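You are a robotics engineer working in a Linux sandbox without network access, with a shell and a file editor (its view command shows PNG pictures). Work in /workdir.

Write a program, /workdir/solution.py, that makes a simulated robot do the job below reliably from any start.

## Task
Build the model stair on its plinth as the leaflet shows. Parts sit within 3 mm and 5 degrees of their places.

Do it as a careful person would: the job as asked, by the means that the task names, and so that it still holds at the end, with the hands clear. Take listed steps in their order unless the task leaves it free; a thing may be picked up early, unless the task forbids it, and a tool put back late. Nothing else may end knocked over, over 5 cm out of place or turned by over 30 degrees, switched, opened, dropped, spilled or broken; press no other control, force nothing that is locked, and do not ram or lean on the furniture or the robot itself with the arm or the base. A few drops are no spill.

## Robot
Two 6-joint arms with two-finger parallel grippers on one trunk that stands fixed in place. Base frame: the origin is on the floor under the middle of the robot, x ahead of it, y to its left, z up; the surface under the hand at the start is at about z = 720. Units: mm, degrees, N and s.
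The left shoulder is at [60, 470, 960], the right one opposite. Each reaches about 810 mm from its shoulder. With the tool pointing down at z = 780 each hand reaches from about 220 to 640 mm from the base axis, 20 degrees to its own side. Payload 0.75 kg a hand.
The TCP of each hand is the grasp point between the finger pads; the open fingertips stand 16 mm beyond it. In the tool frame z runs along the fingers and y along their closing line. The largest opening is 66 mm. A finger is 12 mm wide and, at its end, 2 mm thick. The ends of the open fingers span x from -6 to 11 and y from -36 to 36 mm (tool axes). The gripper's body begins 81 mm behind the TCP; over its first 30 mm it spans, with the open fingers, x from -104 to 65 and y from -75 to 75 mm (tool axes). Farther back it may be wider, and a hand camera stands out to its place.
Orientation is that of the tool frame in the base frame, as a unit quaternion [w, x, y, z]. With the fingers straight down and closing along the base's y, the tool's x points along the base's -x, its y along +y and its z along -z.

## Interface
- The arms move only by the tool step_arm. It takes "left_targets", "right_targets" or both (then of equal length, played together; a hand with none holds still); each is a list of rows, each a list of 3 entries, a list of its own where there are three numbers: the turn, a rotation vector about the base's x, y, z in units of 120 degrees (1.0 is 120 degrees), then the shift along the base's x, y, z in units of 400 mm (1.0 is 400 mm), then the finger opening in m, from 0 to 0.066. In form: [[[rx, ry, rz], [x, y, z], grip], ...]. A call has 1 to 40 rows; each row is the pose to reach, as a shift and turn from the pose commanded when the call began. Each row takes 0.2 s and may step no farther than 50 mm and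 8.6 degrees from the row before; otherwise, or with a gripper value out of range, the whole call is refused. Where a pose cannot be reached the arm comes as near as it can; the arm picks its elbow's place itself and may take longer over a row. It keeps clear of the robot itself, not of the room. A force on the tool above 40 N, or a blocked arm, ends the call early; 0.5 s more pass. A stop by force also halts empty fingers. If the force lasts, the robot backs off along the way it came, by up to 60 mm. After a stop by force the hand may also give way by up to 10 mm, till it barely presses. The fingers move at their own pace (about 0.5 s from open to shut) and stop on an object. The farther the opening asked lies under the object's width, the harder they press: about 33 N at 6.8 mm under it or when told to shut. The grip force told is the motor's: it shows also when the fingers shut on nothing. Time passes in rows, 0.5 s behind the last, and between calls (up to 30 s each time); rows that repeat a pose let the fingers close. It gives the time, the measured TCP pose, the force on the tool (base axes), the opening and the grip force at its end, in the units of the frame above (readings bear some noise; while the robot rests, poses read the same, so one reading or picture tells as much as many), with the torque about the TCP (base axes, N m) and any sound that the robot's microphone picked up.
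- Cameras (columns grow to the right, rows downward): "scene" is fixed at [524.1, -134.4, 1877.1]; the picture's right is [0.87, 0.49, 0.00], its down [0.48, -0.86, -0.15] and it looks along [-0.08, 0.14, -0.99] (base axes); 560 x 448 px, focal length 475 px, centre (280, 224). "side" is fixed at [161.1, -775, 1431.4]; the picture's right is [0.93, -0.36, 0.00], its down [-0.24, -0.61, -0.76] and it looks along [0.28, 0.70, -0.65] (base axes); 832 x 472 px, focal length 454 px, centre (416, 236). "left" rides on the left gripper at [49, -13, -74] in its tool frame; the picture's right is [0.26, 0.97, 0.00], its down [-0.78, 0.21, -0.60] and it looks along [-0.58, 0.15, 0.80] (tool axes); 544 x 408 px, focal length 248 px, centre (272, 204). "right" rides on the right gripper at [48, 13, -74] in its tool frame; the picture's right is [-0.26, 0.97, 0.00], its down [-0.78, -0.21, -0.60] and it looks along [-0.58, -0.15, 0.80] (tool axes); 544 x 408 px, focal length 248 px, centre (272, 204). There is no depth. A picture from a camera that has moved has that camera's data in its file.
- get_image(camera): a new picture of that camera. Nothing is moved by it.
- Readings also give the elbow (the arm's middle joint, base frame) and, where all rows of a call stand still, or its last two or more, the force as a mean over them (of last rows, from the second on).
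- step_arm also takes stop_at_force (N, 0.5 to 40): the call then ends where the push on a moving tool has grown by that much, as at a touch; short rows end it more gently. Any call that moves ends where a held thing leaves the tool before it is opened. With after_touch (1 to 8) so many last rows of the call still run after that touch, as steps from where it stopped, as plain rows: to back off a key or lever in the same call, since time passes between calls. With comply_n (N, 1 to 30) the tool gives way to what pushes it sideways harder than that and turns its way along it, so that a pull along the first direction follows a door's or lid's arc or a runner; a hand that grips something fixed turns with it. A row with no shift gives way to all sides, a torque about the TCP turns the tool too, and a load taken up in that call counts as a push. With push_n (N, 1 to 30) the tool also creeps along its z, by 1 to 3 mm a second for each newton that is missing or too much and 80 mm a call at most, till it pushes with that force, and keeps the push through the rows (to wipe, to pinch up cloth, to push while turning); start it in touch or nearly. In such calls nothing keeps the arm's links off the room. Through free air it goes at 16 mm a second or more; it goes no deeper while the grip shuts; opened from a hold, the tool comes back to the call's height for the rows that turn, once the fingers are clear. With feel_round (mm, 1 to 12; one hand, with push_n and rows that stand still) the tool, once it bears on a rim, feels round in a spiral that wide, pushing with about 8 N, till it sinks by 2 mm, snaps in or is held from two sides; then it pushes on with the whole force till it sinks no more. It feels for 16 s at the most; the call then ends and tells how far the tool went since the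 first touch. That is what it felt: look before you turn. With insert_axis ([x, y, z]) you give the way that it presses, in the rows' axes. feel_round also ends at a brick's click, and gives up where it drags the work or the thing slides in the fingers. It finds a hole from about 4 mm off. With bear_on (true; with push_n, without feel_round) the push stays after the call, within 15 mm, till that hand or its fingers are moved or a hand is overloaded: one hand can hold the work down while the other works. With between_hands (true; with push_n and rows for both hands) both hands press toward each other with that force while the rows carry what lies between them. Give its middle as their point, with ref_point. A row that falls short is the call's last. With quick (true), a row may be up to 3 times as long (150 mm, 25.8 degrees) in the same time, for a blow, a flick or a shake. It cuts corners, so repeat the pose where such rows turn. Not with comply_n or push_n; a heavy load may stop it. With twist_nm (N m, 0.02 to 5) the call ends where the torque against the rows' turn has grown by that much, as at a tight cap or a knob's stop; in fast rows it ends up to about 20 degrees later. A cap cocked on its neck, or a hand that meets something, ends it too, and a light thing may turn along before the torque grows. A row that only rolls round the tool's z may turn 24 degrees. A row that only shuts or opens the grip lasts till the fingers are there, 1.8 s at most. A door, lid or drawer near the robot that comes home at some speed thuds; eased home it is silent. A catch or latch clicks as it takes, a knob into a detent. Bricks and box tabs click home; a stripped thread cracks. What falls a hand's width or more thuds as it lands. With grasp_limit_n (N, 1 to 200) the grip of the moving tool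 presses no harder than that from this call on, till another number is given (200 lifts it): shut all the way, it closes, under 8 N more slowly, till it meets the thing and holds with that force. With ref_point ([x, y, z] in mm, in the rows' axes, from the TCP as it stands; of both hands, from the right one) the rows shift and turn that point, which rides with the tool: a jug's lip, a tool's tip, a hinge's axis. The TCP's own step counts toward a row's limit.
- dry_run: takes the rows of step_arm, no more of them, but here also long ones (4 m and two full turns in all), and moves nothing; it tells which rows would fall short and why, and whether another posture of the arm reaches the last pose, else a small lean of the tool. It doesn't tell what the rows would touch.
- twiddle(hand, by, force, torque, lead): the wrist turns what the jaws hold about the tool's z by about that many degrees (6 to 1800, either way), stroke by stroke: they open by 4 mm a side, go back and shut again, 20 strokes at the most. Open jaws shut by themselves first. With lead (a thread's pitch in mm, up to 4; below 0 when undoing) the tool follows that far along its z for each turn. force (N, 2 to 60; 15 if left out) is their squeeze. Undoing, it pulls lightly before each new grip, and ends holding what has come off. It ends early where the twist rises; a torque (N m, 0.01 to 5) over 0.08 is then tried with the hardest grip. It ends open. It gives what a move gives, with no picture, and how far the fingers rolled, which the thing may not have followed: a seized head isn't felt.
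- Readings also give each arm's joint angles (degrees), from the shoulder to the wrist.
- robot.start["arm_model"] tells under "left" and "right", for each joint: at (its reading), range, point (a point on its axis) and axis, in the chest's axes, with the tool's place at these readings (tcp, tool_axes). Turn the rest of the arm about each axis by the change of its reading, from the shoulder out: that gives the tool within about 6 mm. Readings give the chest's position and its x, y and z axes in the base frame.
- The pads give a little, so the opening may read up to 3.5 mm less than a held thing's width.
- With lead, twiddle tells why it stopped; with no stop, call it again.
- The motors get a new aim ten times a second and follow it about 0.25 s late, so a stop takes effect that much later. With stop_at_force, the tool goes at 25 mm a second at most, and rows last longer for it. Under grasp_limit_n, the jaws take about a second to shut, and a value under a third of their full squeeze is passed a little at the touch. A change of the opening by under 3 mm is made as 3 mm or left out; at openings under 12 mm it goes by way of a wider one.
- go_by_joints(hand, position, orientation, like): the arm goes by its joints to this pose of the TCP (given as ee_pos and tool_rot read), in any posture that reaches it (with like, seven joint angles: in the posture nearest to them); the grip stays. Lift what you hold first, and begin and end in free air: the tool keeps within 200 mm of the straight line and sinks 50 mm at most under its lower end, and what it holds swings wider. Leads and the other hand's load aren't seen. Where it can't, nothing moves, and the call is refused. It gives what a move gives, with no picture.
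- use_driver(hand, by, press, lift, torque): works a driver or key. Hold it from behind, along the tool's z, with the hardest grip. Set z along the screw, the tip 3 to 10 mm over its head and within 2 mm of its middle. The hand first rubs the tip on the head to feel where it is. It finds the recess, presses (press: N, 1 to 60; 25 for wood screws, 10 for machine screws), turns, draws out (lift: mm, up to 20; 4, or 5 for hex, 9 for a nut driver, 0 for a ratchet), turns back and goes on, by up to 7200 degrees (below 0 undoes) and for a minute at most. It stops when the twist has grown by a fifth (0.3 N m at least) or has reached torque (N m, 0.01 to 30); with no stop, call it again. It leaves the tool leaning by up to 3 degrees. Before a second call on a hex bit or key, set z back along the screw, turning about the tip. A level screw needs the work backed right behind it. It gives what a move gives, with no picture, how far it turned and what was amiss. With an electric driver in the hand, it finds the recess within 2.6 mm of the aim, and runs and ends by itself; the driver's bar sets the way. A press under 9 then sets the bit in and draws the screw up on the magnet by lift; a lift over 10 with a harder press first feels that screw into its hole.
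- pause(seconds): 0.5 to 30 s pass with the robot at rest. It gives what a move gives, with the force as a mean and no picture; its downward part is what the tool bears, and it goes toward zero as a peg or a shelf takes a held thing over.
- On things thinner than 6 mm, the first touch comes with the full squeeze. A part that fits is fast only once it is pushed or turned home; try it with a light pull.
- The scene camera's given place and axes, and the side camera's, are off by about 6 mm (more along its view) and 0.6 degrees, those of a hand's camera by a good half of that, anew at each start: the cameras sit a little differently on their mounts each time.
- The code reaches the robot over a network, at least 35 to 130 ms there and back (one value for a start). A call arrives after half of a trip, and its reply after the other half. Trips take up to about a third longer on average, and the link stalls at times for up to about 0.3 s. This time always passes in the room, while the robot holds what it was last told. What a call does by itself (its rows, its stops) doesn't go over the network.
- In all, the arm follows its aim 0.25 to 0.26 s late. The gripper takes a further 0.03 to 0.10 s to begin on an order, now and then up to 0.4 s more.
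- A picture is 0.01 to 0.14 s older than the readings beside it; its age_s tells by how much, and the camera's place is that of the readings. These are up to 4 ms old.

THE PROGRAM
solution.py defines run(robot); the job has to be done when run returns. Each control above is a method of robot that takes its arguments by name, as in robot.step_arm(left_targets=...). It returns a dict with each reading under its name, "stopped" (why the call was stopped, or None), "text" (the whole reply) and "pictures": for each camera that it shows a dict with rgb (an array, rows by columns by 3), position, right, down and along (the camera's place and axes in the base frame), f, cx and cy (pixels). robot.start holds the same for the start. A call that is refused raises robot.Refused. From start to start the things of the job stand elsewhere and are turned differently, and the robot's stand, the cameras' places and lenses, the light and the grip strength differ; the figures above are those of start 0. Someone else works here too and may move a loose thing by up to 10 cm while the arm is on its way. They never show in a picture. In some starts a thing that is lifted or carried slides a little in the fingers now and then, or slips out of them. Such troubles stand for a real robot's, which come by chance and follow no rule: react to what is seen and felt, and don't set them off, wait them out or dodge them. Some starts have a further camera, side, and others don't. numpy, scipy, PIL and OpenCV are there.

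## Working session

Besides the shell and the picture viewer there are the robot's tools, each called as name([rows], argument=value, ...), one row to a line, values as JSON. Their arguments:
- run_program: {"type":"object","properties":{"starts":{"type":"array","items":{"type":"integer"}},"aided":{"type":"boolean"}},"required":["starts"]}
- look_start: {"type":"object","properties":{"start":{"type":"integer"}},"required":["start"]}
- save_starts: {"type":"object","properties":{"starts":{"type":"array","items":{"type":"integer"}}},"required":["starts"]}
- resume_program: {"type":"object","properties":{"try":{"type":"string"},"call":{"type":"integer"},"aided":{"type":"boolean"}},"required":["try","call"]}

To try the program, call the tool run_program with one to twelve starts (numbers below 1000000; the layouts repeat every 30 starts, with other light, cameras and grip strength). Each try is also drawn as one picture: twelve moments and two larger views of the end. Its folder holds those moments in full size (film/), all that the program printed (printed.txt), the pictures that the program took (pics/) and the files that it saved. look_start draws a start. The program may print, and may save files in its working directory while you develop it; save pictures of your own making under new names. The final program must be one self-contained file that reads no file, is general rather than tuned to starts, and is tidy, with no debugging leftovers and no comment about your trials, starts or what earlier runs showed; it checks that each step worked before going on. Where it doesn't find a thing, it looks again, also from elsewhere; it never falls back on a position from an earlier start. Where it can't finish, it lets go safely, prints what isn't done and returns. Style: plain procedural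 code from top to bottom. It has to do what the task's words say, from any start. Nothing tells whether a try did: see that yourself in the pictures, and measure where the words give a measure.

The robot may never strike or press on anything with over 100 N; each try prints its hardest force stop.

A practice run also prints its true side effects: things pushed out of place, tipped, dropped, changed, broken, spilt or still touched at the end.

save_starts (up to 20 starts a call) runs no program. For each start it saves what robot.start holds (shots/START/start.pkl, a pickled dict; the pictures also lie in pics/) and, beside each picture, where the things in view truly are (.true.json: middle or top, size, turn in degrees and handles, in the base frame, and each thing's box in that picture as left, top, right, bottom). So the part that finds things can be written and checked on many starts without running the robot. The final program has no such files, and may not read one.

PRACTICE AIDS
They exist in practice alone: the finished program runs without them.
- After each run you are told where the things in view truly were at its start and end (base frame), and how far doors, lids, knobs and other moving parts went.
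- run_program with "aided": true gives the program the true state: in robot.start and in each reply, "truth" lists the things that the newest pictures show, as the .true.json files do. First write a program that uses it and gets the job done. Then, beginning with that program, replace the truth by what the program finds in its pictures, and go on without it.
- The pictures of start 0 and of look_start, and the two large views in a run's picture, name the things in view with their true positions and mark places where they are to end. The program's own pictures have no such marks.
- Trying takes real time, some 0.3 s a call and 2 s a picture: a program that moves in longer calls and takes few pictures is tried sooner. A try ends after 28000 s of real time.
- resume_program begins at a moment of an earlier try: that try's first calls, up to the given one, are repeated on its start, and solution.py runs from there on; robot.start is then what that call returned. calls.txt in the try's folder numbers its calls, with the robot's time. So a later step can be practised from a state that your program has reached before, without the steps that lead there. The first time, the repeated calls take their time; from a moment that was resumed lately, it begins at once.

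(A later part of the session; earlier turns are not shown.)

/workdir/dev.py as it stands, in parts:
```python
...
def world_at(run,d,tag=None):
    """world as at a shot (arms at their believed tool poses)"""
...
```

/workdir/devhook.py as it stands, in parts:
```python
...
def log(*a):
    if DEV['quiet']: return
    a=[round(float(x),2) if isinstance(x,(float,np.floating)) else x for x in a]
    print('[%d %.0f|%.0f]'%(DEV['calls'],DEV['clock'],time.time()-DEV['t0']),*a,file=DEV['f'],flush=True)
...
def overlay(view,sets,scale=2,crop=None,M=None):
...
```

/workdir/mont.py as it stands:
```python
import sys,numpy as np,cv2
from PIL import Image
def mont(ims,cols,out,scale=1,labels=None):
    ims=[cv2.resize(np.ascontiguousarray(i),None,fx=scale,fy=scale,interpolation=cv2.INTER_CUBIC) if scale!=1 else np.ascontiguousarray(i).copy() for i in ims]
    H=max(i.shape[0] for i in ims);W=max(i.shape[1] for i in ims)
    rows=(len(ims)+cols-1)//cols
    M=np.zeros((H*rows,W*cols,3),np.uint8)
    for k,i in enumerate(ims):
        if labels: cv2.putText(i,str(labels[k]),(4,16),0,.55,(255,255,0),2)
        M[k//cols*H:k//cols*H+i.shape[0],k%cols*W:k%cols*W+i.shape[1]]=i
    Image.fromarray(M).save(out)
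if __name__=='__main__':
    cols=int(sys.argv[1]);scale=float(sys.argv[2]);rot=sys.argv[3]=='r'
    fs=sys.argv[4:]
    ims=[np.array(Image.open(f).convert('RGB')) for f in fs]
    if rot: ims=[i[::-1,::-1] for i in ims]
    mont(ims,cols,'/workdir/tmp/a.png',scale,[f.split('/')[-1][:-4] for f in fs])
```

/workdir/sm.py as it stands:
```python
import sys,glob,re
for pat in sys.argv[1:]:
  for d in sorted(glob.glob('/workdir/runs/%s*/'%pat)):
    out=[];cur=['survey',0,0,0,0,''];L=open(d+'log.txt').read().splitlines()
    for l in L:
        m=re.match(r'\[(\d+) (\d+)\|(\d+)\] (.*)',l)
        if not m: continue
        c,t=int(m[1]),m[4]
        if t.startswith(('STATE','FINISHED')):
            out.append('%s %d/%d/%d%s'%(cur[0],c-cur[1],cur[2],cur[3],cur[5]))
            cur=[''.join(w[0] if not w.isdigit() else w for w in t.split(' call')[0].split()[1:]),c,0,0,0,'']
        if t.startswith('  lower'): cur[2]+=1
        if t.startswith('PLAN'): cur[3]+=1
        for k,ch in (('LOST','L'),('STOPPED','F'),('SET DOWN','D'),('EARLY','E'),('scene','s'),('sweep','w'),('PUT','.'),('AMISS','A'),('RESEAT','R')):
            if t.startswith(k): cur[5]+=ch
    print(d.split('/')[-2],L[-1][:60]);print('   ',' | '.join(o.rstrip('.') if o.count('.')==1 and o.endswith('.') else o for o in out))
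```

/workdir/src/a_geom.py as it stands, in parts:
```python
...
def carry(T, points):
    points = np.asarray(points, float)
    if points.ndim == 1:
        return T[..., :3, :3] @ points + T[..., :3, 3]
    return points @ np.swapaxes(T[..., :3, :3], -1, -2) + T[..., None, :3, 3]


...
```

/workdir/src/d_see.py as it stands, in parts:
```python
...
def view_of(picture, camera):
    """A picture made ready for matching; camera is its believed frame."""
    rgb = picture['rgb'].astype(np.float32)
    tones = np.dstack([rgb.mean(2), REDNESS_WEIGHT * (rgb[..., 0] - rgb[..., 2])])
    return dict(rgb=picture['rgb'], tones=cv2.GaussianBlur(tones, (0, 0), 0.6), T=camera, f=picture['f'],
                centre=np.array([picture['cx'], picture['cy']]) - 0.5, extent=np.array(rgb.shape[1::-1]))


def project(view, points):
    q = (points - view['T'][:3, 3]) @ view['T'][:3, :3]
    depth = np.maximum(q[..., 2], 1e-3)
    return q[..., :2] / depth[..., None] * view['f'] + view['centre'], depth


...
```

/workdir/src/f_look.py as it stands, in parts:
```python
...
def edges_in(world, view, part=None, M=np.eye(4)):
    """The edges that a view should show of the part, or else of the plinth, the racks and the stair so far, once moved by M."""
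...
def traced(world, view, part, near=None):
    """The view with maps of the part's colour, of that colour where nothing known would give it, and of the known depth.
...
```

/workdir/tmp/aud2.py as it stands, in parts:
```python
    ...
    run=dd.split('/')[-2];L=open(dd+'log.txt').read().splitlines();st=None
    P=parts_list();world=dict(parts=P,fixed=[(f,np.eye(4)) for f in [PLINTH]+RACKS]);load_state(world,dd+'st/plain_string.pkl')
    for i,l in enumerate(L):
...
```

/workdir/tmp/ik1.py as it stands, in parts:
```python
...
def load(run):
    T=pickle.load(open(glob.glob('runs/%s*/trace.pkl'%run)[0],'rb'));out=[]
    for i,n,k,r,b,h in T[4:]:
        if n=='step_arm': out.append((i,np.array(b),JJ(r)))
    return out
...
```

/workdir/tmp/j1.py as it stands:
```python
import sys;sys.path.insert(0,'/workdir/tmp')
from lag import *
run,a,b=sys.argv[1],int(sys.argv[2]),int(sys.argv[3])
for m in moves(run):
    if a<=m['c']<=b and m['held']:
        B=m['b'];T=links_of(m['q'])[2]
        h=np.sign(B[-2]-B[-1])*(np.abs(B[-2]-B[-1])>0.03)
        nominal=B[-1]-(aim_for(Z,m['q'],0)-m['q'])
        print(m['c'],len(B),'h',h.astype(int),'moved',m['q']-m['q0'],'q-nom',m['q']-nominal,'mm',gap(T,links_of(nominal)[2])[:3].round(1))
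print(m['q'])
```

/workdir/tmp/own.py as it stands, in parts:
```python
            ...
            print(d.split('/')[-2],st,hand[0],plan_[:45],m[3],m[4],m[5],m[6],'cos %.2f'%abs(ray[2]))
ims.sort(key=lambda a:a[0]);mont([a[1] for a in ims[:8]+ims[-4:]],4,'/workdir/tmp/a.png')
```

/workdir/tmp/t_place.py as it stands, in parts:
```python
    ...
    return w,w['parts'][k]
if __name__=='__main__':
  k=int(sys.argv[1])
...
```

run_program(starts=[21,22], aided=true)

```text
start 21: the program crashed; ended at 3518 s after 1256 calls; force stops 0; side effects: none; picture: runs/038_start21/film.png
truly, at the start (base frame, mm): plain string middle [465.0, -210.0, 790.0], turned -90.0 degrees; bored string middle [525.0, -210.0, 790.0], turned -90.0 degrees; riser middle [465.0, 422.0, 739.0], turned -90.0 degrees; tread middle [289.0, 494.0, 732.0], turned -92.0 degrees; spindle middle [355.0, -135.0, 786.0], turned -90.0 degrees; riser middle [465.0, 384.0, 739.0], turned -90.0 degrees; tread middle [299.0, 416.0, 732.0], turned -84.0 degrees; spindle middle [355.0, -175.0, 786.0], turned -90.0 degrees; riser middle [465.0, 346.0, 739.0], turned -90.0 degrees; tread middle [305.0, 325.0, 732.0], turned -88.0 degrees; spindle middle [355.0, -215.0, 786.0], turned -90.0 degrees; riser middle [465.0, 308.0, 739.0], turned -90.0 degrees; tread middle [303.0, 247.0, 732.0], turned -83.0 degrees; spindle middle [355.0, -255.0, 786.0], turned -90.0 degrees; handrail middle [362.0, 34.0, 728.0], turned -89.0 degrees; short newel post middle [307.0, -330.0, 804.0], turned -90.0 degrees
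truly, at the end (base frame, mm): plain string middle [423.0, 99.0, 796.0], turned -90.0 degrees; bored string middle [507.0, 99.0, 797.0], turned -90.0 degrees; riser middle [465.0, 24.0, 766.0], turned 1.0 degrees; tread middle [662.0, 117.0, 724.0], turned -171.0 degrees; spindle middle [466.0, 33.0, 798.0], turned -44.0 degrees; riser middle [469.0, 93.0, 781.0], turned -90.0 degrees; tread middle [298.0, 416.0, 732.0], turned -83.0 degrees; spindle middle [355.0, -175.0, 786.0], turned -90.0 degrees; riser middle [465.0, 137.0, 779.0], turned 90.0 degrees; tread middle [465.0, 80.0, 828.0], turned -90.0 degrees; spindle middle [355.0, -215.0, 786.0], turned -90.0 degrees; riser middle [465.0, 181.0, 749.0], turned -90.0 degrees; tread middle [161.0, -23.0, 73.0], turned -81.0 degrees; spindle middle [355.0, -255.0, 786.0], turned -89.0 degrees; handrail middle [362.0, 34.0, 728.0], turned -89.0 degrees; short newel post middle [507.0, 208.0, 804.0], turned 1.0 degrees
Traceback (most recent call last):
  File "solution.py", line 2014, in run
    try: _run(robot);log('FINISHED',[p['name'] for p in DEV['world']['parts'] if not p['done']])
         ~~~~^^^^^^^
  File "solution.py", line 1929, in run
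    if not (part and empty_hands(world) and build_in(world, part)):
                                            ~~~~~~~~^^^^^^^^^^^^^
  File "solution.py", line 2009, in build_in
    if not _build_in(world,part) and DROP and part['name'][-6:]!='string':
           ~~~~~~~~~^^^^^^^^^^^^
  File "solution.py", line 1863, in build_in
    if not (part['holder'] or part['racked'] or find(world, part)):
                                                ~~~~^^^^^^^^^^^^^
  File "solution.py", line 1632, in find
    if arm and follow_up(world, steady_view(world, arm), part, (spot, 200)):
               ~~~~~~~~~^^^^^^^^^^^^^^^^^^^^^^^^^^^^^^^^^^^^^^^^^^^^^^^^^^^
  File "solution.py", line 1614, in follow_up
    best = distinct_best(np.array([score for score, _ in found]), carry(np.array([T for _, T in found]), [part['kind']['middle']]), 40, 2)
  File "solution.py", line 806, in distinct_best
    scores[size(places - places[best[-1]]).mean(1) < apart] -= 1e4
numpy._core._exceptions._UFuncOutputCastingError: Cannot cast ufunc 'subtract' output from dtype('float64') to dtype('int64') with casting rule 'same_kind'

start 22: the program crashed; ended at 2170 s after 1020 calls; force stops 0; side effects: stair spindle1 on the floor; picture: runs/038_start22/film.png
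truly, at the start (base frame, mm): plain string middle [515.0, -310.0, 790.0], turned -90.0 degrees; bored string middle [575.0, -310.0, 790.0], turned -90.0 degrees; riser middle [515.0, 322.0, 739.0], turned -90.0 degrees; tread middle [352.0, 392.0, 732.0], turned -90.0 degrees; spindle middle [405.0, -235.0, 786.0], turned -90.0 degrees; riser middle [515.0, 284.0, 739.0], turned -90.0 degrees; tread middle [346.0, 299.0, 732.0], turned -87.0 degrees; spindle middle [405.0, -275.0, 786.0], turned -90.0 degrees; riser middle [515.0, 246.0, 739.0], turned -90.0 degrees; tread middle [361.0, 217.0, 732.0], turned -85.0 degrees; spindle middle [405.0, -315.0, 786.0], turned -90.0 degrees; riser middle [515.0, 208.0, 739.0], turned -90.0 degrees; tread middle [366.0, 141.0, 732.0], turned -89.0 degrees; spindle middle [405.0, -355.0, 786.0], turned -90.0 degrees; handrail middle [389.0, -68.0, 728.0], turned 73.0 degrees; short newel post middle [357.0, -430.0, 804.0], turned -90.0 degrees
truly, at the end (base frame, mm): plain string middle [473.0, -1.0, 796.0], turned -90.0 degrees; bored string middle [557.0, -1.0, 796.0], turned -90.0 degrees; riser middle [515.0, -51.0, 839.0], turned -90.0 degrees; tread middle [515.0, 67.0, 768.0], turned -90.0 degrees; spindle middle [557.0, 67.0, 814.0], turned -97.0 degrees; riser middle [515.0, -8.0, 809.0], turned -90.0 degrees; tread middle [515.0, 23.0, 798.0], turned -90.0 degrees; spindle middle [136.0, -291.0, 6.0], turned -97.0 degrees; riser middle [515.0, 37.0, 779.0], turned -90.0 degrees; tread middle [515.0, -65.0, 858.0], turned -90.0 degrees; spindle middle [405.0, -315.0, 786.0], turned -90.0 degrees; riser middle [515.0, 81.0, 749.0], turned -90.0 degrees; tread middle [515.0, -21.0, 828.0], turned -90.0 degrees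; spindle middle [405.0, -355.0, 786.0], turned -89.0 degrees; handrail middle [389.0, -68.0, 728.0], turned 73.0 degrees; short newel post middle [557.0, 108.0, 804.0], turned -90.0 degrees
Traceback (most recent call last):
  File "solution.py", line 2014, in run
    try: _run(robot);log('FINISHED',[p['name'] for p in DEV['world']['parts'] if not p['done']])
         ~~~~^^^^^^^
  File "solution.py", line 1929, in run
    if not (part and empty_hands(world) and build_in(world, part)):
                                            ~~~~~~~~^^^^^^^^^^^^^
  File "solution.py", line 2009, in build_in
    if not _build_in(world,part) and DROP and part['name'][-6:]!='string':
           ~~~~~~~~~^^^^^^^^^^^^
  File "solution.py", line 1863, in build_in
    if not (part['holder'] or part['racked'] or find(world, part)):
                                                ~~~~^^^^^^^^^^^^^
  File "solution.py", line 1632, in find
    if arm and follow_up(world, steady_view(world, arm), part, (spot, 200)):
               ~~~~~~~~~^^^^^^^^^^^^^^^^^^^^^^^^^^^^^^^^^^^^^^^^^^^^^^^^^^^
  File "solution.py", line 1614, in follow_up
    best = distinct_best(np.array([score for score, _ in found]), carry(np.array([T for _, T in found]), [part['kind']['middle']]), 40, 2)
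  File "solution.py", line 806, in distinct_best
    scores[size(places - places[best[-1]]).mean(1) < apart] -= 1e4
numpy._core._exceptions._UFuncOutputCastingError: Cannot cast ufunc 'subtract' output from dtype('float64') to dtype('int64') with casting rule 'same_kind'
```

```bash
cd /workdir; python3 sm.py 038; grep -E "INJECT|LOST|inspect|afar|PLAN|PUT|GIVEN|SET DOWN|AMISS|RESEAT|STOP|closed 0" runs/038_start22/log.txt | sed -n '/riser 2/,$p' | sed 's/array//g; s/  */ /g; s/^\[\([0-9]*\) [0-9|]*\]/\1/; s/\. / /g; s/\.\]/]/g' | cut -c1-170 | grep -v "^[0-9]* PLAN .* 0\.[0-9]* 0 " | head -90
```

```text
038_start21 [1256 3518|2528] afar V152 spindle 1 [0 0 0 0 0] [ 30. 110. 
    survey 26/0/0 | ps 35/3/2 | bs 36/3/2 | r1 45/5/2 | r2 109/5/5LsLFswwwww | r3 44/5/2 | r4 82/0/2Lswwwwwwwwwwswwwwwwwwww | t1 96/3/6Ls | t2 179/4/10Lssw | t3 141/8/6swwwwwLsLFA...A...s. | t1 115/0/7s | t2 16/0/3s | t4 10/0/3s | sp 132/3/9Ds | tp 82/5/4Ls
038_start22 [1020 2170|1416] afar V43 spindle 2 [0 0 0 0 0] [100.  25.  
    survey 25/0/0 | ps 42/3/2 | bs 44/3/2 | r1 42/4/2 | r2 85/3/4Lswww | r3 46/5/2 | r4 95/6/5Ls | t1 90/1/6Ls | t2 74/1/5Ls | t3 126/15/5Ls | t4 73/1/5Ls | sp 85/3/5Ls | tp 93/5/5 | s1 61/3/4Ls
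167 INJECT 7 15
170 LOST riser 2 0.0 [ -0.09 41.6 107.7 ]
174 afar V1 riser 2 [0.46 0.43 0.32 0.24 0.18 0.04] [-0 0 -3] [10 93 37] TRUE [([ 13., 322., 25]), ([ 13., 284., 25]), ([22., 92., 43]), ([13., 81., 35])]
177 inspect V2 riser 2 [0.01] [-1 0 -3] [10 94 38] TRUE [([ 13., 322., 25]), ([ 13., 284., 25]), ([22., 92., 43]), ([13., 81., 35])]
179 afar V3 riser 2 [0.09 0.09 0.07 0.02 0.02 0.01] [-17 -12 -71] [-74 168 26] TRUE [([ 13., 322., 25]), ([ 13., 284., 25]), ([22., 92., 43]), ([13., 81., 35])]
182 afar V4 riser 2 [0.31 0.28 0.16 0.08 0.07 0.04] [ 0 -0 -83] [-65 364 15] TRUE [([ 13., 322., 25]), ([ 13., 284., 25]), ([22., 92., 43]), ([13., 81., 35])]
185 inspect V5 riser 2 [0.06 0.06 0.01 0.01 0 0 ] [ 35 -10 -175] [-45 325 46] TRUE [([ 13., 322., 25]), ([ 13., 284., 25]), ([22., 92., 43]), ([13., 81., 35])]
187 inspect V6 riser 2 [0] [ 0 0 -84] [-65 366 15] TRUE [([ 13., 322., 25]), ([ 13., 284., 25]), ([22., 92., 43]), ([13., 81., 35])]
190 afar V7 riser 2 [0.44 0.44 0.44 0.25 0.21 0.21] [40 -1 -2] [ 9 94 46] TRUE [([ 13., 322., 25]), ([ 13., 284., 25]), ([22., 92., 43]), ([13., 81., 35])]
193 inspect V8 riser 2 [0.09 0.08 0.08 0.08 0.07 0.07] [ -4 -179 -2] [ 9 94 39] TRUE [([ 13., 322., 25]), ([ 13., 284., 25]), ([22., 92., 43]), ([13., 81., 35])]
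195 inspect V9 riser 2 [0.13 0.12 0.06 0.04 0.04 0.03] [ 0 -0 -74] [ 138 -327 15] TRUE [([ 13., 322., 25]), ([ 13., 284., 25]), ([22., 92., 43]), ([13., 81., 35])]
198 inspect V10 riser 2 [0.31 0.05 0.04 0.04] [-3 1 -4] [ 9 95 39] TRUE [([ 13., 322., 25]), ([ 13., 284., 25]), ([22., 92., 43]), ([13., 81., 35])]
201 inspect V11 riser 2 [0.6 0.6 0.6 0.59 0.59 0.58] [ 0 1 177] [ 8 93 37] TRUE [([ 13., 322., 25]), ([ 13., 284., 25]), ([22., 92., 43]), ([13., 81., 35])]
201 PLAN riser 2 1.12 0 6.04 left at [14 0 10] dir [-0.2 -0 -1 ] cl [-0 1 -0]
214 PLAN riser 2 1.25 0 1.16 left at [15 0 9] dir [-0.2 -0 -1 ] cl [ 0 1 -0]
236 PUT riser 2 0.93 [-0.15 0.36 -0.21 0.81 -0.18 0.05]
282 PUT riser 3 0.89 [ 0.19 -0.16 -0.04 0.59 -0.12 0.34]
300 INJECT 21 44
303 LOST riser 4 0.0 [-101.37 33.2 93.45]
305 afar V12 riser 4 [0.55 0.46 0.46 0.44 0.38 0.32] [-16 -7 -88] [-89 174 27] TRUE [([-70., 175., 18]), ([12., -8., 95]), ([12., 37., 65]), ([13., 81., 35])]
308 inspect V13 riser 4 [0.55 0.54 0.52 0.52 0.49 0.49] [104 105 33] [-83 175 11] TRUE [([-70., 175., 18]), ([12., -8., 95]), ([12., 37., 65]), ([13., 81., 35])]
310 inspect V14 riser 4 [0.72 0.72 0.71 0.7 0.66 0.61] [105 103 38] [-84 175 11] TRUE [([-70., 175., 18]), ([12., -8., 95]), ([12., 37., 65]), ([13., 81., 35])]
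310 PLAN riser 4 1.12 0 8.56 left at [14 0 -7] dir [0.2 0 1 ] cl [0 1 0] -> right at [-0 0 7] dir [-0.3 0 -0.9] cl [-0 -1 0]
322 PLAN riser 4 1.25 0 6.63 left at [14 -0 -7] dir [0.2 0 1 ] cl [ 0 1 -0] -> right at [-0 0 7] dir [-0.3 0 -0.9] cl [-0 -1 0]
337 PLAN riser 4 1.38 0 1.63 right at [-0 0 9] dir [-0.3 -0 -1 ] cl [-0 -1 0]
377 PUT riser 4 1.02 [ 0.14 0.25 -0.45 -0.17 -0.09 0.03]
382 inspect V15 tread 1 [0.68 0.68 0.67 0.67 0.19 0.19] [-1 0 0] [-163 393 11] TRUE [([-150., 393., 18]), ([-156., 300., 18]), ([-141., 218., 18]), ([-140., 143., 18])]
394 INJECT 8 24
397 LOST tread 1 0.0 [-145.56 57.62 197.88]
399 afar V16 tread 1 [0.24 0.21 0.2 0.19 0.15 0.15] [ 0 0 -20] [-146 286 20] TRUE [([-134., 287., 26]), ([-156., 300., 18]), ([-141., 218., 18]), ([-140., 143., 18])]
402 inspect V17 tread 1 [0.28 0.28 0.1 0.08 0.07 0.06] [ 0 -0 -20] [-147 286 20] TRUE [([-134., 287., 26]), ([-156., 300., 18]), ([-141., 218., 18]), ([-140., 143., 18])]
404 inspect V18 tread 1 [0.44 0.44 0.44 0.33 0.33 0.21] [ -0 -0 -20] [-147 286 20] TRUE [([-134., 287., 26]), ([-156., 300., 18]), ([-141., 218., 18]), ([-140., 143., 18]
448 PLAN tread 1 1.5 0 0.94 left at [-58 1 -0] dir [ 0.6 -0 -0.8] cl [-0 -1 0]
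467 PUT tread 1 0.83 [-0.37 0.03 0.29 -0.16 -0.25 -0.1 ]
473 inspect V19 tread 2 [0.72 0.72 0.72 0.72 0.21 0.21] [-1 -0 3] [-169 299 11] TRUE [([12., 67., 54]), ([-156., 300., 18]), ([-141., 218., 18]), ([-140., 143., 18])]
486 INJECT 16 22
489 LOST tread 2 0.0 [-185.62 63.99 91.37]
491 afar V20 tread 2 [0.46 0.46 0.45 0.42 0.42 0.37] [ 7 -6 105] [-169 71 14] TRUE [([12., 67., 54]), ([-157., 71., 19]), ([-141., 218., 18]), ([-140., 143., 18])]
494 inspect V21 tread 2 [0.18 0.18 0.18 0.18 0.13 0.13] [ 5 -9 104] [-168 72 14] TRUE [([12., 67., 54]), ([-157., 71., 19]), ([-141., 218., 18]), ([-140., 143., 18])]
496 inspect V22 tread 2 [0.5 0.5 0.5 0.5 0.5 0.5] [ 6 -8 104] [-169 72 13] TRUE [([12., 67., 54]), ([-157., 71., 19]), ([-141., 218., 18]), ([-140., 143., 18])]
541 PUT tread 2 0.79 [-0.32 0.05 0.24 1.22 0.17 -0.07]
546 inspect V23 tread 3 [0.53 0.52 0.52 0.52 0.18 0.18] [1 0 0] [-152 142 12] TRUE [([12., 67., 54]), ([12., 23., 84]), ([-141., 218., 18]), ([-140., 143., 18])]
557 INJECT 7 21
560 LOST tread 3 0.0 [-103.98 -20.4 145.81]
562 afar V24 tread 3 [0.56 0.56 0.55 0.5 0.48 0.48] [ 7 1 27] [-158 63 8] TRUE [([12., 67., 54]), ([12., 23., 84]), ([-141., 218., 18]), ([-145., 63., 15])]
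565 inspect V25 tread 3 [0.59 0.59 0.59 0.59 0.47 0.47] [ 7 -1 27] [-157 63 9] TRUE [([12., 67., 54]), ([12., 23., 84]), ([-141., 218., 18]), ([-145., 63., 15])]
567 inspect V26 tread 3 [0.66 0.65 0.65 0.65 0.65 0.65] [ 6 -1 27] [-157 63 9] TRUE [([12., 67., 54]), ([12., 23., 84]), ([-141., 218., 18]), ([-145., 63., 15])]
667 PUT tread 3 0.73 [-0.04 -0.14 -0.04 0.91 -0.03 -0.15]
672 inspect V27 tread 4 [0.61 0.6 0.6 0.6 0.18 0.18] [-1 0 6] [-154 217 11] TRUE [([12., 67., 54]), ([12., 23., 84]), ([-141., 218., 18]), ([ 12., -21., 114])]
683 INJECT 5 18
686 LOST tread 4 0.0 [-182.18 53.78 120.58]
688 afar V28 tread 4 [0.47 0.46 0.4 0.39 0.38 0.38] [-0 0 18] [-165 168 12] TRUE [([12., 67., 54]), ([12., 23., 84]), ([-152., 168., 18]), ([ 12., -21., 114])]
691 inspect V29 tread 4 [0.59 0.59 0.59 0.59 0.46 0.45] [ 1 0 19] [-165 168 12] TRUE [([12., 67., 54]), ([12., 23., 84]), ([-152., 168., 18]), ([ 12., -21., 114])]
693 inspect V30 tread 4 [0.72 0.72 0.68 0.68 0.68 0.68] [-1 -0 19] [-165 168 12] TRUE [([12., 67., 54]), ([12., 23., 84]), ([-152., 168., 18]), ([ 12., -21., 114])]
721 PLAN tread 4 1.38 0 0.88 right at [-21 -0 1] dir [ 0.2 -0 -1 ] cl [-0 -1 0]
740 PUT tread 4 0.65 [-0.43 0.28 0.32 0.27 0.14 -0.47]
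742 PLAN short post 0 0 6.8 right at [ 0 2 13] dir [ 0 0.8 -0.6] cl [1 0 0] -> left at [ 0 -2 64] dir [ 0 -0.9 -0.5] cl [-1 -0 0]
758 INJECT 8 33
761 LOST short post 0.0 [-197.14 113.88 117.21]
763 afar V31 short post [0.48 0.47 0.46 0.42 0.42 0.41] [-60 83 55] [ -57 -344 21] TRUE [([ -46., -345., 26])]
766 inspect V32 short post [0.79 0.79 0.68 0.64 0.62 0.58] [-62 81 53] [ -57 -345 20] TRUE [([ -46., -345., 26])]
768 inspect V33 short post [0.72 0.71 0.63 0.62 0.13 0.09] [-63 82 53] [ -57 -345 20] TRUE [([ -46., -345., 26])]
771 inspect V34 short post [0.56 0.56 0.56 0.56 0.56 0.56] [-87 -67 -78] [ -57 -345 20] TRUE [([ -46., -345., 26])]
800 PLAN short post 1.38 0 0.49 left at [ 1 0 63] dir [ 0.9 -0 -0.3] cl [-0 -1 0]
825 PUT short post 0.74 [-0.26 -0.02 -1.12 0.07 -0.1 -0.2 ]
827 PLAN tall post 0 0 0.19 right at [-0 1 63] dir [-0 0.6 -0.8] cl [ 1 0 -0]
841 INJECT 2 18
861 PLAN tall post 1.12 0 12.9 right at [-0 -0 61] dir [0 0.7 0.7] cl [ 1 -0 -0] -> left at [ 0 -2 141] dir [ 0 -1 0.2] cl [-1 -0 -0] -> right at [ 0 2 65] dir [ 0 1 -0.2
875 PLAN tall post 1.25 0 6.04 left at [ -0 -1 142] dir [ 0 -1 0.1] cl [-1 -0 -0] -> right at [-0 2 64] dir [-0 0.8 -0.6] cl [ 1 0 -0]
891 PLAN tall post 1.38 0 0.02 right at [-0 2 63] dir [ 0 0.8 -0.6] cl [ 1 -0 0]
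918 PUT tall post 0.67 [ 0.37 0.08 -0.36 -0.1 -0.01 0.22]
920 PLAN spindle 1 0 0 3.71 right at [ 0 -1 57] dir [ 0.4 -0.6 -0.7] cl [1 0 0]
935 INJECT 14 32
938 LOST spindle 1 0.0 [40.9 68.44 97.3 ]
942 afar V35 spindle 1 [1.34 1.26 1.23 1.14 1.13] [58 70 66] [-174 -14 10] TRUE [([-153., -13., 18]), ([ -99., -274., 72]), ([ -99., -314., 72]), ([ -99., -354., 72])]
945 inspect V36 spindle 1 [0.86 0.64 0.63 0.58 0.51 0.49] [65 67 77] [-166 -13 11] TRUE [([-153., -13., 18]), ([ -99., -274., 72]), ([ -99., -314., 72]), ([ -99., -354., 
945 PLAN spindle 1 1.12 0 5.27 left at [-0 -1 78] dir [-0.5 -0.9 0 ] cl [ 1 -0 0]
957 PLAN spindle 1 1.25 0 3.84 left at [-0 -0 79] dir [-0.5 -0.9 0 ] cl [ 1 -0 -0]
979 PUT spindle 1 0.61 [-0.37 0.06 -0 -0.1 -0.2 0 ]
981 PLAN spindle 2 0 0 2.24 right at [ 0 -1 57] dir [ 0.1 -0.7 -0.7] cl [1 0 0]
996 INJECT 18 28
999 LOST spindle 2 0.0 [ 44.17 26.41 131.31]
1003 afar V37 spindle 2 [0.21 0.19 0.15 0.12 0.1 ] [69 69 69] [-152 594 6] TRUE [([ 54., 67., 100]), ([-368., -290., -708]), ([ -99., -314., 72]), ([ -99., -354., 72])]
1006 inspect V38 spindle 2 [0.01 0 0 0 0 0 ] [ 89 -17 -17] [-266 552 6] TRUE [([ 54., 67., 100]), ([-368., -290., -708]), ([ -99., -314., 72]), ([ -99., -354., 72])]
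1008 inspect V39 spindle 2 [0.01 0 0 0 0 0 ] [ 86 -31 -31] [-192 549 6] TRUE [([ 54., 67., 100]), ([-368., -290., -708]), ([ -99., -314., 72]), ([ -99., -354., 72])]
1010 afar V40 spindle 2 [0.01 0.01 0.01 0.01 0.01] [82 45 45] [ 364 -619 6] TRUE [([ 54., 67., 100]), ([-368., -290., -708]), ([ -99., -314., 72]), ([ -99., -354., 72])]
1014 afar V41 spindle 2 [0.06 0.04 0.03 0.02 0 ] [87 27 27] [-213 490 6] TRUE [([ 54., 67., 100]), ([-368., -290., -708]), ([ -99., -314., 72]), ([ -99., -354., 72])]
1017 afar V42 spindle 2 [0 0 0 0 0] [ 89 -12 -12] [ 47 491 6] TRUE [([ 54., 67., 100]), ([-368., -290., -708]), ([ -99., -314., 72]), ([ -99., -354., 72])]
1020 afar V43 spindle 2 [0 0 0 0 0] [100 25 26] [-137 343 13] TRUE [([ 54., 67., 100]), ([-368., -290., -708]), ([ -99., -314., 72]), ([ -99., -354., 72])]
```

```bash
cd /workdir; cat > r.sh <<'E'
#!/bin/bash
# r.sh RUN from to : recovery log
sed -n "/STATE $2/,/STATE ${3:-xx}/p" /workdir/runs/$1*/log.txt | grep -E "${P:-INJECT|LOST|inspect|afar|PLAN|PUT|GIVEN|SET DOWN|AMISS|RESEAT|STOP|closed 0|in hand}" | sed 's/array//g; s/  */ /g; s/^\[\([0-9]*\) [0-9|]*\]/\1/; s/\. / /g; s/\.\]/]/g; s/\.,/,/g; s/\[ /[/g; s/ F \[.*//' | sed -E "${T:-s/TRUE.*//}" | cut -c1-${W:-150}
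E
chmod +x r.sh; P="lower|PUT|  at" ./r.sh 038_start22 "tread 3" "tread 4"; P="lower|PUT" ./r.sh 038_start21 "tread 1" "short"; ./r.sh 038_start21 "riser 2" "tread 1" | head -60
```

```text
599 at 0.66 [-1.46 12.25 35.04 0.81 0.73 0.26]
602 at 0.73 [-0.53 4.58 20.15 -0.37 0.06 0.1 ]
606 lower 0 0 0.67 h 10.55 off [-1.19 1.62 10.54 0.07 0.04 0.5 ]
609 lower 0 0 0.73 h 10.91 off [-1.51 1.3 10.9 0.09 0.04 0.17]
612 lower 0 0 0.75 h 10.3 off [-0.87 1.26 10.24 0.13 0.13 0.24]
615 lower 0 0 0.76 h 10.83 off [-1.28 1.07 10.84 0.11 -0.02 0.18]
618 lower 0 0 0.73 h 10.61 off [-1.6 1.21 10.58 0.02 0.05 0.24]
621 lower 0 0 0.76 h 10.68 off [-1.52 1.36 10.69 0.25 0.07 0.19]
624 lower 0 0 0.77 h 10.74 off [-1.34 1.36 10.57 -0.31 0.14 0.36]
627 at 0.7 [-0.17 2.56 22.24 -0.39 0.03 -0.28]
630 at 0.72 [1.05 3.01 21.1 0.37 0.16 -0.29]
634 lower 0 0 0.7 h 12.18 off [0.73 1.19 11.9 -0.27 -0.3 0.54]
637 lower 0 0 0.71 h 9.8 off [-0.66 -1.2 9.77 0.12 0.08 -0.17]
640 lower 0 0 0.67 h 9.98 off [0.48 -1.41 9.88 0.1 0.15 -0.05]
643 lower 0 0 0.7 h 9.76 off [0.13 -1.44 9.48 -0.13 0.33 -0 ]
646 lower 0 0 0.69 h 9.82 off [0.3 -1.51 9.58 -0.01 0.32 -0.12]
649 lower 0 0 0.72 h 10.0 off [-0.48 -1.4 9.92 0.09 0.13 -0.28]
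652 lower 0 0 0.67 h 9.98 off [1.64 -1.39 10.03 0.32 0.03 -0.2 ]
655 at 0.68 [-0.19 4.78 22.98 -0.14 -0.21 0.09]
658 at 0.72 [1.55 3.9 18.78 -0.23 0.14 -0.24]
662 lower 0 0 0.67 h 10.02 off [0.08 -0.2 9.95 0.11 -0.13 0 ]
667 PUT tread 3 0.73 [-0.04 -0.14 -0.04 0.91 -0.03 -0.15]
460 lower 0 0 0.78 h 9.11 off [-0.73 0.85 9.05 0.03 0.08 -0.07]
463 lower 0 0 0.75 h 9.97 off [-0.35 0.7 9.77 0.04 0.29 0.04]
466 lower 0 0 0.77 h 10.44 off [0.08 0.17 10.37 0.08 0.13 -0.01]
471 PUT tread 1 0.8 [-0.06 0.21 0.19 -0.04 0.01 0.03]
636 lower 0 0 0.83 h 9.38 off [-0.6 1.13 9.27 0.22 0.22 0.05]
639 lower 0 0 0.84 h 11.99 off [1.47 -0.74 11.83 -0.12 -0.17 0.2 ]
642 lower 0 0 0.84 h 12.0 off [1.56 -0.6 11.81 -0.27 -0.18 0.01]
645 lower 0 0 0.85 h 8.64 off [-0.39 0.03 8.67 0.41 -0.08 -0.24]
650 PUT tread 2 0.82 [-0.32 0.14 0.13 -0.04 -0.02 -0.08]
718 PUT tread 1 0 [0 0 0 0 0 0]
721 PUT tread 1 0.08 [0 0 0 0 0 0]
723 PUT tread 1 0.07 [0 0 0 0 0 0]
723 PUT tread 2 0 [0 0 0 0 0 0]
725 PUT tread 2 0.06 [0 0 0 0 0 0]
727 PUT tread 2 0.17 [0 0 0 0 0 0]
758 lower 0 0 0.77 h 10.73 off [1.51 2.03 10.68 0.33 0.17 0.19]
761 lower 0 0 0.76 h 10.0 off [1.7 1.98 10.03 0.19 0.02 0.2 ]
764 lower 0 0 0.75 h 9.9 off [2.07 1.66 9.83 0.11 -0.13 0.54]
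767 lower 0 0 0.77 h 10.29 off [1.27 1.63 10.33 0.29 0.04 0.39]
770 lower 0 0 0.75 h 10.13 off [1.23 1.72 10 0.12 -0.21 0.35]
773 lower 0 0 0.75 h 10.23 off [1.32 1.64 10.17 -0.05 -0.07 0.15]
776 lower 0 0 0.75 h 10.46 off [0.72 1.5 10.41 0.05 0.09 0.41]
786 lower 0 0 0.77 h 10.56 off [-0.2 -0.81 10.55 0.29 0.09 -0.07]
791 PUT tread 3 0.69 [-0.4 0.28 0.21 0.36 0.1 -0.09]
142 PLAN riser 2 0 0 0.02 left at [0 0 7] dir [0.2 0 -1 ] cl [-0 1 0]
156 in hand 0.78 [0.66 -0.06 -0.36 -0.09 -0.56 -0.12] 5.0
156 PLAN riser 2 0.12 0 0.02 left at [1 0 7] dir [0.2 -0 -1 ] cl [0 1 -0]
157 INJECT 1 13
160 LOST riser 2 0.0 [-0.89 42.76 108.04]
164 afar V1 riser 2 [0.68 0.68 0.67 0.66 0.52 0.05] [0 0 179] [-2 248 27] 
167 inspect V2 riser 2 [0.11 0.11 0.09 0.08 0.08 0.08] [0 -1 180] [-0 248 28] 
169 inspect V3 riser 2 [0.4 0.4 0.4 0.39 0.39 0.39] [135 -0 -0] [-1 239 23] 
171 inspect V4 riser 2 [0.58 0.35 0.32 0.32 0.31 0.31] [47 0 -0] [-1 258 22] 
171 PLAN riser 2 1.12 0 0.43 left at [0 0 7] dir [0.2 0 -1 ] cl [0 -1 0]
184 LOST riser 2 0.0 [-0.04 258.45 32.54]
184 STOPPED left stopped in row 4 (left hand): the held thing left the tool; the commanded pose is now the measured one [-1.1, 0.3, 0.2] 0.0
187 afar V5 riser 2 [0.67 0.66 0.66 0.65 0.52 0.05] [0 0 180] [0 248 27] 
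190 inspect V6 riser 2 [0.09 0.06 0.05 0.04 0.04 0.03] [0 127 127] [-8 232 14] 
192 inspect V7 riser 2 [0.07 0.06 0.06 0.05 0.05 0.04] [0 -2 179] [-0 248 29] 
194 afar V8 riser 2 [0.03 0.03 0.03 0.03 0.03 0.01] [73 -63 -64] [-93 360 3] 
196 afar V9 riser 2 [0.09 0.08 0.07 0.05 0.05 0.05] [0 -0 179] [-2 242 27] 
198 afar V10 riser 2 [0.04 0.03 0.03 0.02 0.02 0 ] [1 127 115] [-80 353 9] 
200 afar V11 riser 2 [0.03 0.03 0.02 0.02 0.02 0.02] [50 96 107] [-165 67 8] 
202 afar V12 riser 2 [0.48 0.48 0.46 0.46 0.27 0.04] [0 -0 -180] [1 247 27] 
204 inspect V13 riser 2 [0.06 0.02 0.01 0.01 0.01 0.01] [-0 -0 180] [-2 240 26] 
206 inspect V14 riser 2 [0.3 0.29 0.22 0.22 0.21 0.19] [90 -1 -0] [0 257 13] 
208 inspect V15 riser 2 [0.45 0.45 0.42 0.39 0.31 0.31] [-0 44 174] [-1 246 31] 
210 inspect V16 riser 2 [0.54 0.37 0.35 0.31 0.31 0.31] [-0 41 175] [-0 241 19] 
210 PLAN riser 2 2.12 0 0.36 left at [0 0 7] dir [0.2 0 -1 ] cl [-0 -1 -0]
221 in hand 0.86 [-0.6 0.16 2.59 0.18 0.22 0.17] 5.0
221 PLAN riser 2 2.25 0 0.02 left at [0 0 10] dir [0.2 -0 -1 ] cl [0 -1 0]
249 PUT riser 2 0.94 [-0.18 -0.29 -0.07 0.96 -0.01 -0.01]
251 PLAN riser 3 0 0 0.02 left at [0 0 7] dir [0.2 0 -1 ] cl [-0 1 0]
265 in hand 0.77 [1.81 -0.04 0.58 -0.41 -0.42 -0.34] 5.0
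265 PLAN riser 3 0.12 0 0.02 left at [2 0 8] dir [0.2 -0 -1 ] cl [0 1 -0]
293 PUT riser 3 0.88 [0.13 0.08 -0.34 -0.53 -0.11 -0.23]
295 PLAN riser 4 0 0 0.02 left at [0 0 7] dir [0.2 0 -1 ] cl [-0 1 0]
307 in hand 0.78 [-0.36 -0.06 1.04 0.02 -0.71 0.03] 5.0
307 PLAN riser 4 0.12 0 0.02 left at [-0 0 8] dir [0.2 0 -1 ] cl [-0 1 0]
308 INJECT 15 16
311 LOST riser 4 0.0 [-0.41 -47.1 167.19]
315 afar V17 riser 4 [0.04 0.04 0.01 0 0 0 ] [0 -0 -91] [-59 -536 15] 
318 afar V18 riser 4 [0 0 0 0 0 0] [40 103 103] [218 -106 3] 
320 afar V19 riser 4 [0.1 0.08 0.08 0.08 0.08 0.07] [87 28 28] [-154 -81 3] 
322 inspect V20 riser 4 [0] [87 28 28] [-153 -83 3] 
324 afar V21 riser 4 [0.07 0.07 0.05 0.04 0.02 0.02] [86 -31 -31] [353 -616 4] 
326 afar V22 riser 4 [0.05 0.04 0.04 0.02 0.01 0.01] [-0 0 91] [-149 -41 15] 
329 afar V23 riser 4 [0.03 0.03 0.03 0.02 0.02 0.01] [24 115 115] [135 -288 3] 
331 afar V24 riser 4 [0.01 0 0 0 0 0 ] [27 113 113] [340 -620 3] 
333 afar V25 riser 4 [0.23 0.22 0.17 0.17 0.16 0.01] [68 71 71] [-180 516 3] 
336 inspect V26 riser 4 [0.01 0 0 0 0 0 ] [19 118 118] [-214 616 3] 
338 afar V27 riser 4 [0.04 0.04 0.03 0.03 0.03 0.03] [8 -16 97] [48 180 25] 
340 afar V28 riser 4 [0.01 0.01 0 0 0 0 ] [64 -6 -7] [-49 346 13] 
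342 afar V29 riser 4 [0.01 0.01 0.01 0.01 0.01 0 ] [-0 0 66] [-74 395 15] 
344 afar V30 riser 4 [0.05 0.04 0.02 0.01 0.01 0.01] [0 -0 -88] [-64 -536 15] 
346 afar V31 riser 4 [0.07 0.06 0 0 0 0 ] [89 -15 -15] [163 -561 4] 
348 afar V32 riser 4 [0.02 0.01 0 0 0 0 ] [-2 5 -137] [-143 -18 15] 
350 afar V33 riser 4 [0.15 0.14 0.01 0.01 0.01 0 ] [90 -4 -4] [165 -560 5] 
353 inspect V34 riser 4 [0] [90 -0 -0] [166 -581 7] 
356 afar V35 riser 4 [0.08 0.07 0.06 0.05 0.05 0.05] [0 0 37] [-162 -62 16] 
359 afar V36 riser 4 [0.13 0.13 0.08 0.07 0.05 0.04] [3 126 126] [16 -567 5] 
361 inspect V37 riser 4 [0] [0 127 127] [17 -584 6] 
363 afar V38 riser 4 [0 0 0 0 0 0] [-0 -0 78] [25 -275 31] 
365 afar V39 riser 4 [0.04 0.03 0.03 0.02 0.02 0.01] [68 71 71] [-166 -72 3] 
```

```bash
cd /workdir; python3 tmp/j1.py 038_start22 603 652; cat > vw.py <<'E'
# vw.py RUN n... : saved search views with the best candidate; -m shows the colour maps
import sys;sys.path.insert(0,'/workdir')
from dev import *
def load_view(run,n):
    d=pickle.load(open(glob.glob('/workdir/runs/%s*/vw/%d.pkl'%(run,n))[0],'rb'))
    v=view_of(dict(rgb=cv2.imdecode(d['png'],1),f=d['f'],cx=d['centre'][0]+.5,cy=d['centre'][1]+.5),d['T'])
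    w=world_at(run,d,'plain_string' if glob.glob('/workdir/runs/%s*/st/plain_string.pkl'%run) else None);p=[p for p in w['parts'] if p['name']==d['name']][0];p['rests']=p['kind']['rests'][:d['nrests']]
    if d['who']!='scene': v['arm']=w['arms'][d['who']]
    return d,w,p,v
if __name__=='__main__':
    a=sys.argv[1:];maps='-m' in a;zoom='-z' in a;raw='-r' in a;a=[x for x in a if x[0]!='-'];ims=[]
    for n in map(int,a[1:]):
        d,w,p,v=load_view(a[0],n);sets=[];crop=None
        if d['found']:
            p['T']=d['found'][0][1];sets=[] if raw else [edges_in(w,v,p)]
            if zoom: c=project(v,carry(p['T'],p['kind']['middle'])[None])[0][0];x0,y0=np.clip(c-[136,102],0,v['extent']-[272,204]);crop=(x0,y0,x0+272,y0+204)
        if maps: t=traced(w,v,p);v['rgb']=(np.dstack([t['new'],t['colour'],v['tones'][...,0]/400])*255).clip(0,255).astype(np.uint8)
        im=cv2.resize(overlay(v,sets,2 if zoom else 1,crop),(544,408))
        cv2.putText(im,'V%d %s %s %.2f'%(n,d['who'],d['name'],d['found'][0][0] if d['found'] else 0),(4,14),0,.5,(255,255,0),1);ims.append(im)
    mont(ims,3,'/workdir/tmp/a.png')
E
python3 vw.py 038_start21 2 3 4 16 18 19
```

```text
603 6 h [ 0  1 -1 -1  0  1] moved [ 0.    0.95 -0.35 -0.22  0.1   0.82] q-nom [ 0.03  0.07  0.01 -0.02  0.12 -0.19] mm [-0.3 -0.2 -0.5]
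604 7 h [-1 -1  1 -1 -1  1] moved [-0.07 -0.23  1.3  -1.13 -0.41  1.29] q-nom [ 0.2   0.1  -0.12 -0.24 -0.11 -0.34] mm [-1.3  2.5 -0. ]
607 6 h [-1  1 -1  1  1 -1] moved [ 0.08  0.05 -0.32  0.55  0.22 -0.42] q-nom [ 0.24  0.07 -0.25  0.08 -0.06 -0.38] mm [-1.6  2.6  0.3]
610 5 h [-1  1 -1  0  0  0] moved [-0.03  0.16 -0.24  0.09  0.06 -0.19] q-nom [ 0.23  0.14 -0.36  0.13 -0.1  -0.39] mm [-1.4  2.8  0. ]
613 5 h [-1  1 -1  0  1  0] moved [ 0.07  0.02  0.04 -0.17  0.26  0.26] q-nom [ 0.31  0.1  -0.25 -0.07  0.04 -0.02] mm [-1.9  3.   0.6]
616 5 h [-1  1 -1  1  0 -1] moved [-0.01 -0.06  0.18 -0.17 -0.12 -0.  ] q-nom [ 0.32  0.05 -0.07 -0.28 -0.09 -0.04] mm [-2.2  3.1  0.3]
619 5 h [-1  1 -1  0  1  0] moved [-0.01  0.05 -0.13  0.08  0.05 -0.02] q-nom [ 0.36  0.04 -0.09 -0.2  -0.1   0.06] mm [-2.5  3.4  0.4]
622 5 h [-1  1 -1  0  1 -1] moved [-0.    0.06 -0.07  0.05  0.09 -0.67] q-nom [ 0.36  0.05 -0.14 -0.12 -0.05 -0.57] mm [-2.5  3.3  0.4]
625 7 h [ 1 -1 -1  1  1 -1] moved [-0.04 -1.15 -0.61  1.4   0.18 -1.68] q-nom [ 0.12 -0.13  0.4  -0.05 -0.1   0.14] mm [-1.6 -0.1 -0.9]
628 5 h [ 0  1 -1 -1 -1  1] moved [-0.16  0.15 -0.03 -0.33 -0.38  0.98] q-nom [ 0.02 -0.17  0.18 -0.14 -0.27  0.24] mm [-0.3  0.7  0.6]
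631 6 h [ 1  1 -1 -1  1  0] moved [ 0.02  1.19 -0.62 -0.17  0.18  0.3 ] q-nom [ 0.02  0.06 -0.18  0.16 -0.09 -0.29] mm [-0.1  0.8 -0.2]
632 7 h [-1 -1  1 -1 -1  0] moved [-0.09 -0.34  1.69 -1.87 -0.28  1.45] q-nom [ 0.14  0.01  0.   -0.74 -0.16 -0.3 ] mm [-0.5  2.7  1.3]
635 6 h [ 1  1 -1  1  1  0] moved [0.1  0.01 0.03 0.71 0.17 0.12] q-nom [ 0.19 -0.01  0.11 -0.2  -0.04 -0.05] mm [-1.5  1.4 -0.1]
638 5 h [-1  1 -1 -1 -1 -1] moved [-0.1   0.06 -0.1  -0.04 -0.07 -0.05] q-nom [ 0.07  0.06  0.07 -0.29 -0.1   0.14] mm [-0.5  0.9 -0.4]
641 5 h [ 1  1 -1  0  1 -1] moved [ 0.03  0.   -0.03  0.13 -0.01 -0.24] q-nom [ 0.06 -0.01  0.12 -0.12 -0.16 -0.12] mm [-0.7  0.6 -0.6]
644 5 h [ 1  1 -1 -1  1  1] moved [ 0.01  0.06 -0.08 -0.03  0.09  0.26] q-nom [ 0.03 -0.03  0.11 -0.06 -0.18 -0.03] mm [-0.5  0.4 -0.5]
647 5 h [ 1  1 -1 -1  1  1] moved [ 0.13  0.18 -0.21  0.02  0.43  0.13] q-nom [ 0.13  0.09 -0.08  0.1   0.19 -0.05] mm [-0.9  0.3 -0.3]
650 5 h [-1  1 -1 -1 -1  0] moved [-0.22  0.05  0.08 -0.58 -0.23  0.36] q-nom [-0.09  0.1  -0.02 -0.29 -0.05  0.2 ] mm [ 0.9 -0.  -0.3]
[ -2.77  21.77 120.14 -88.16  39.77 -35.15]
```

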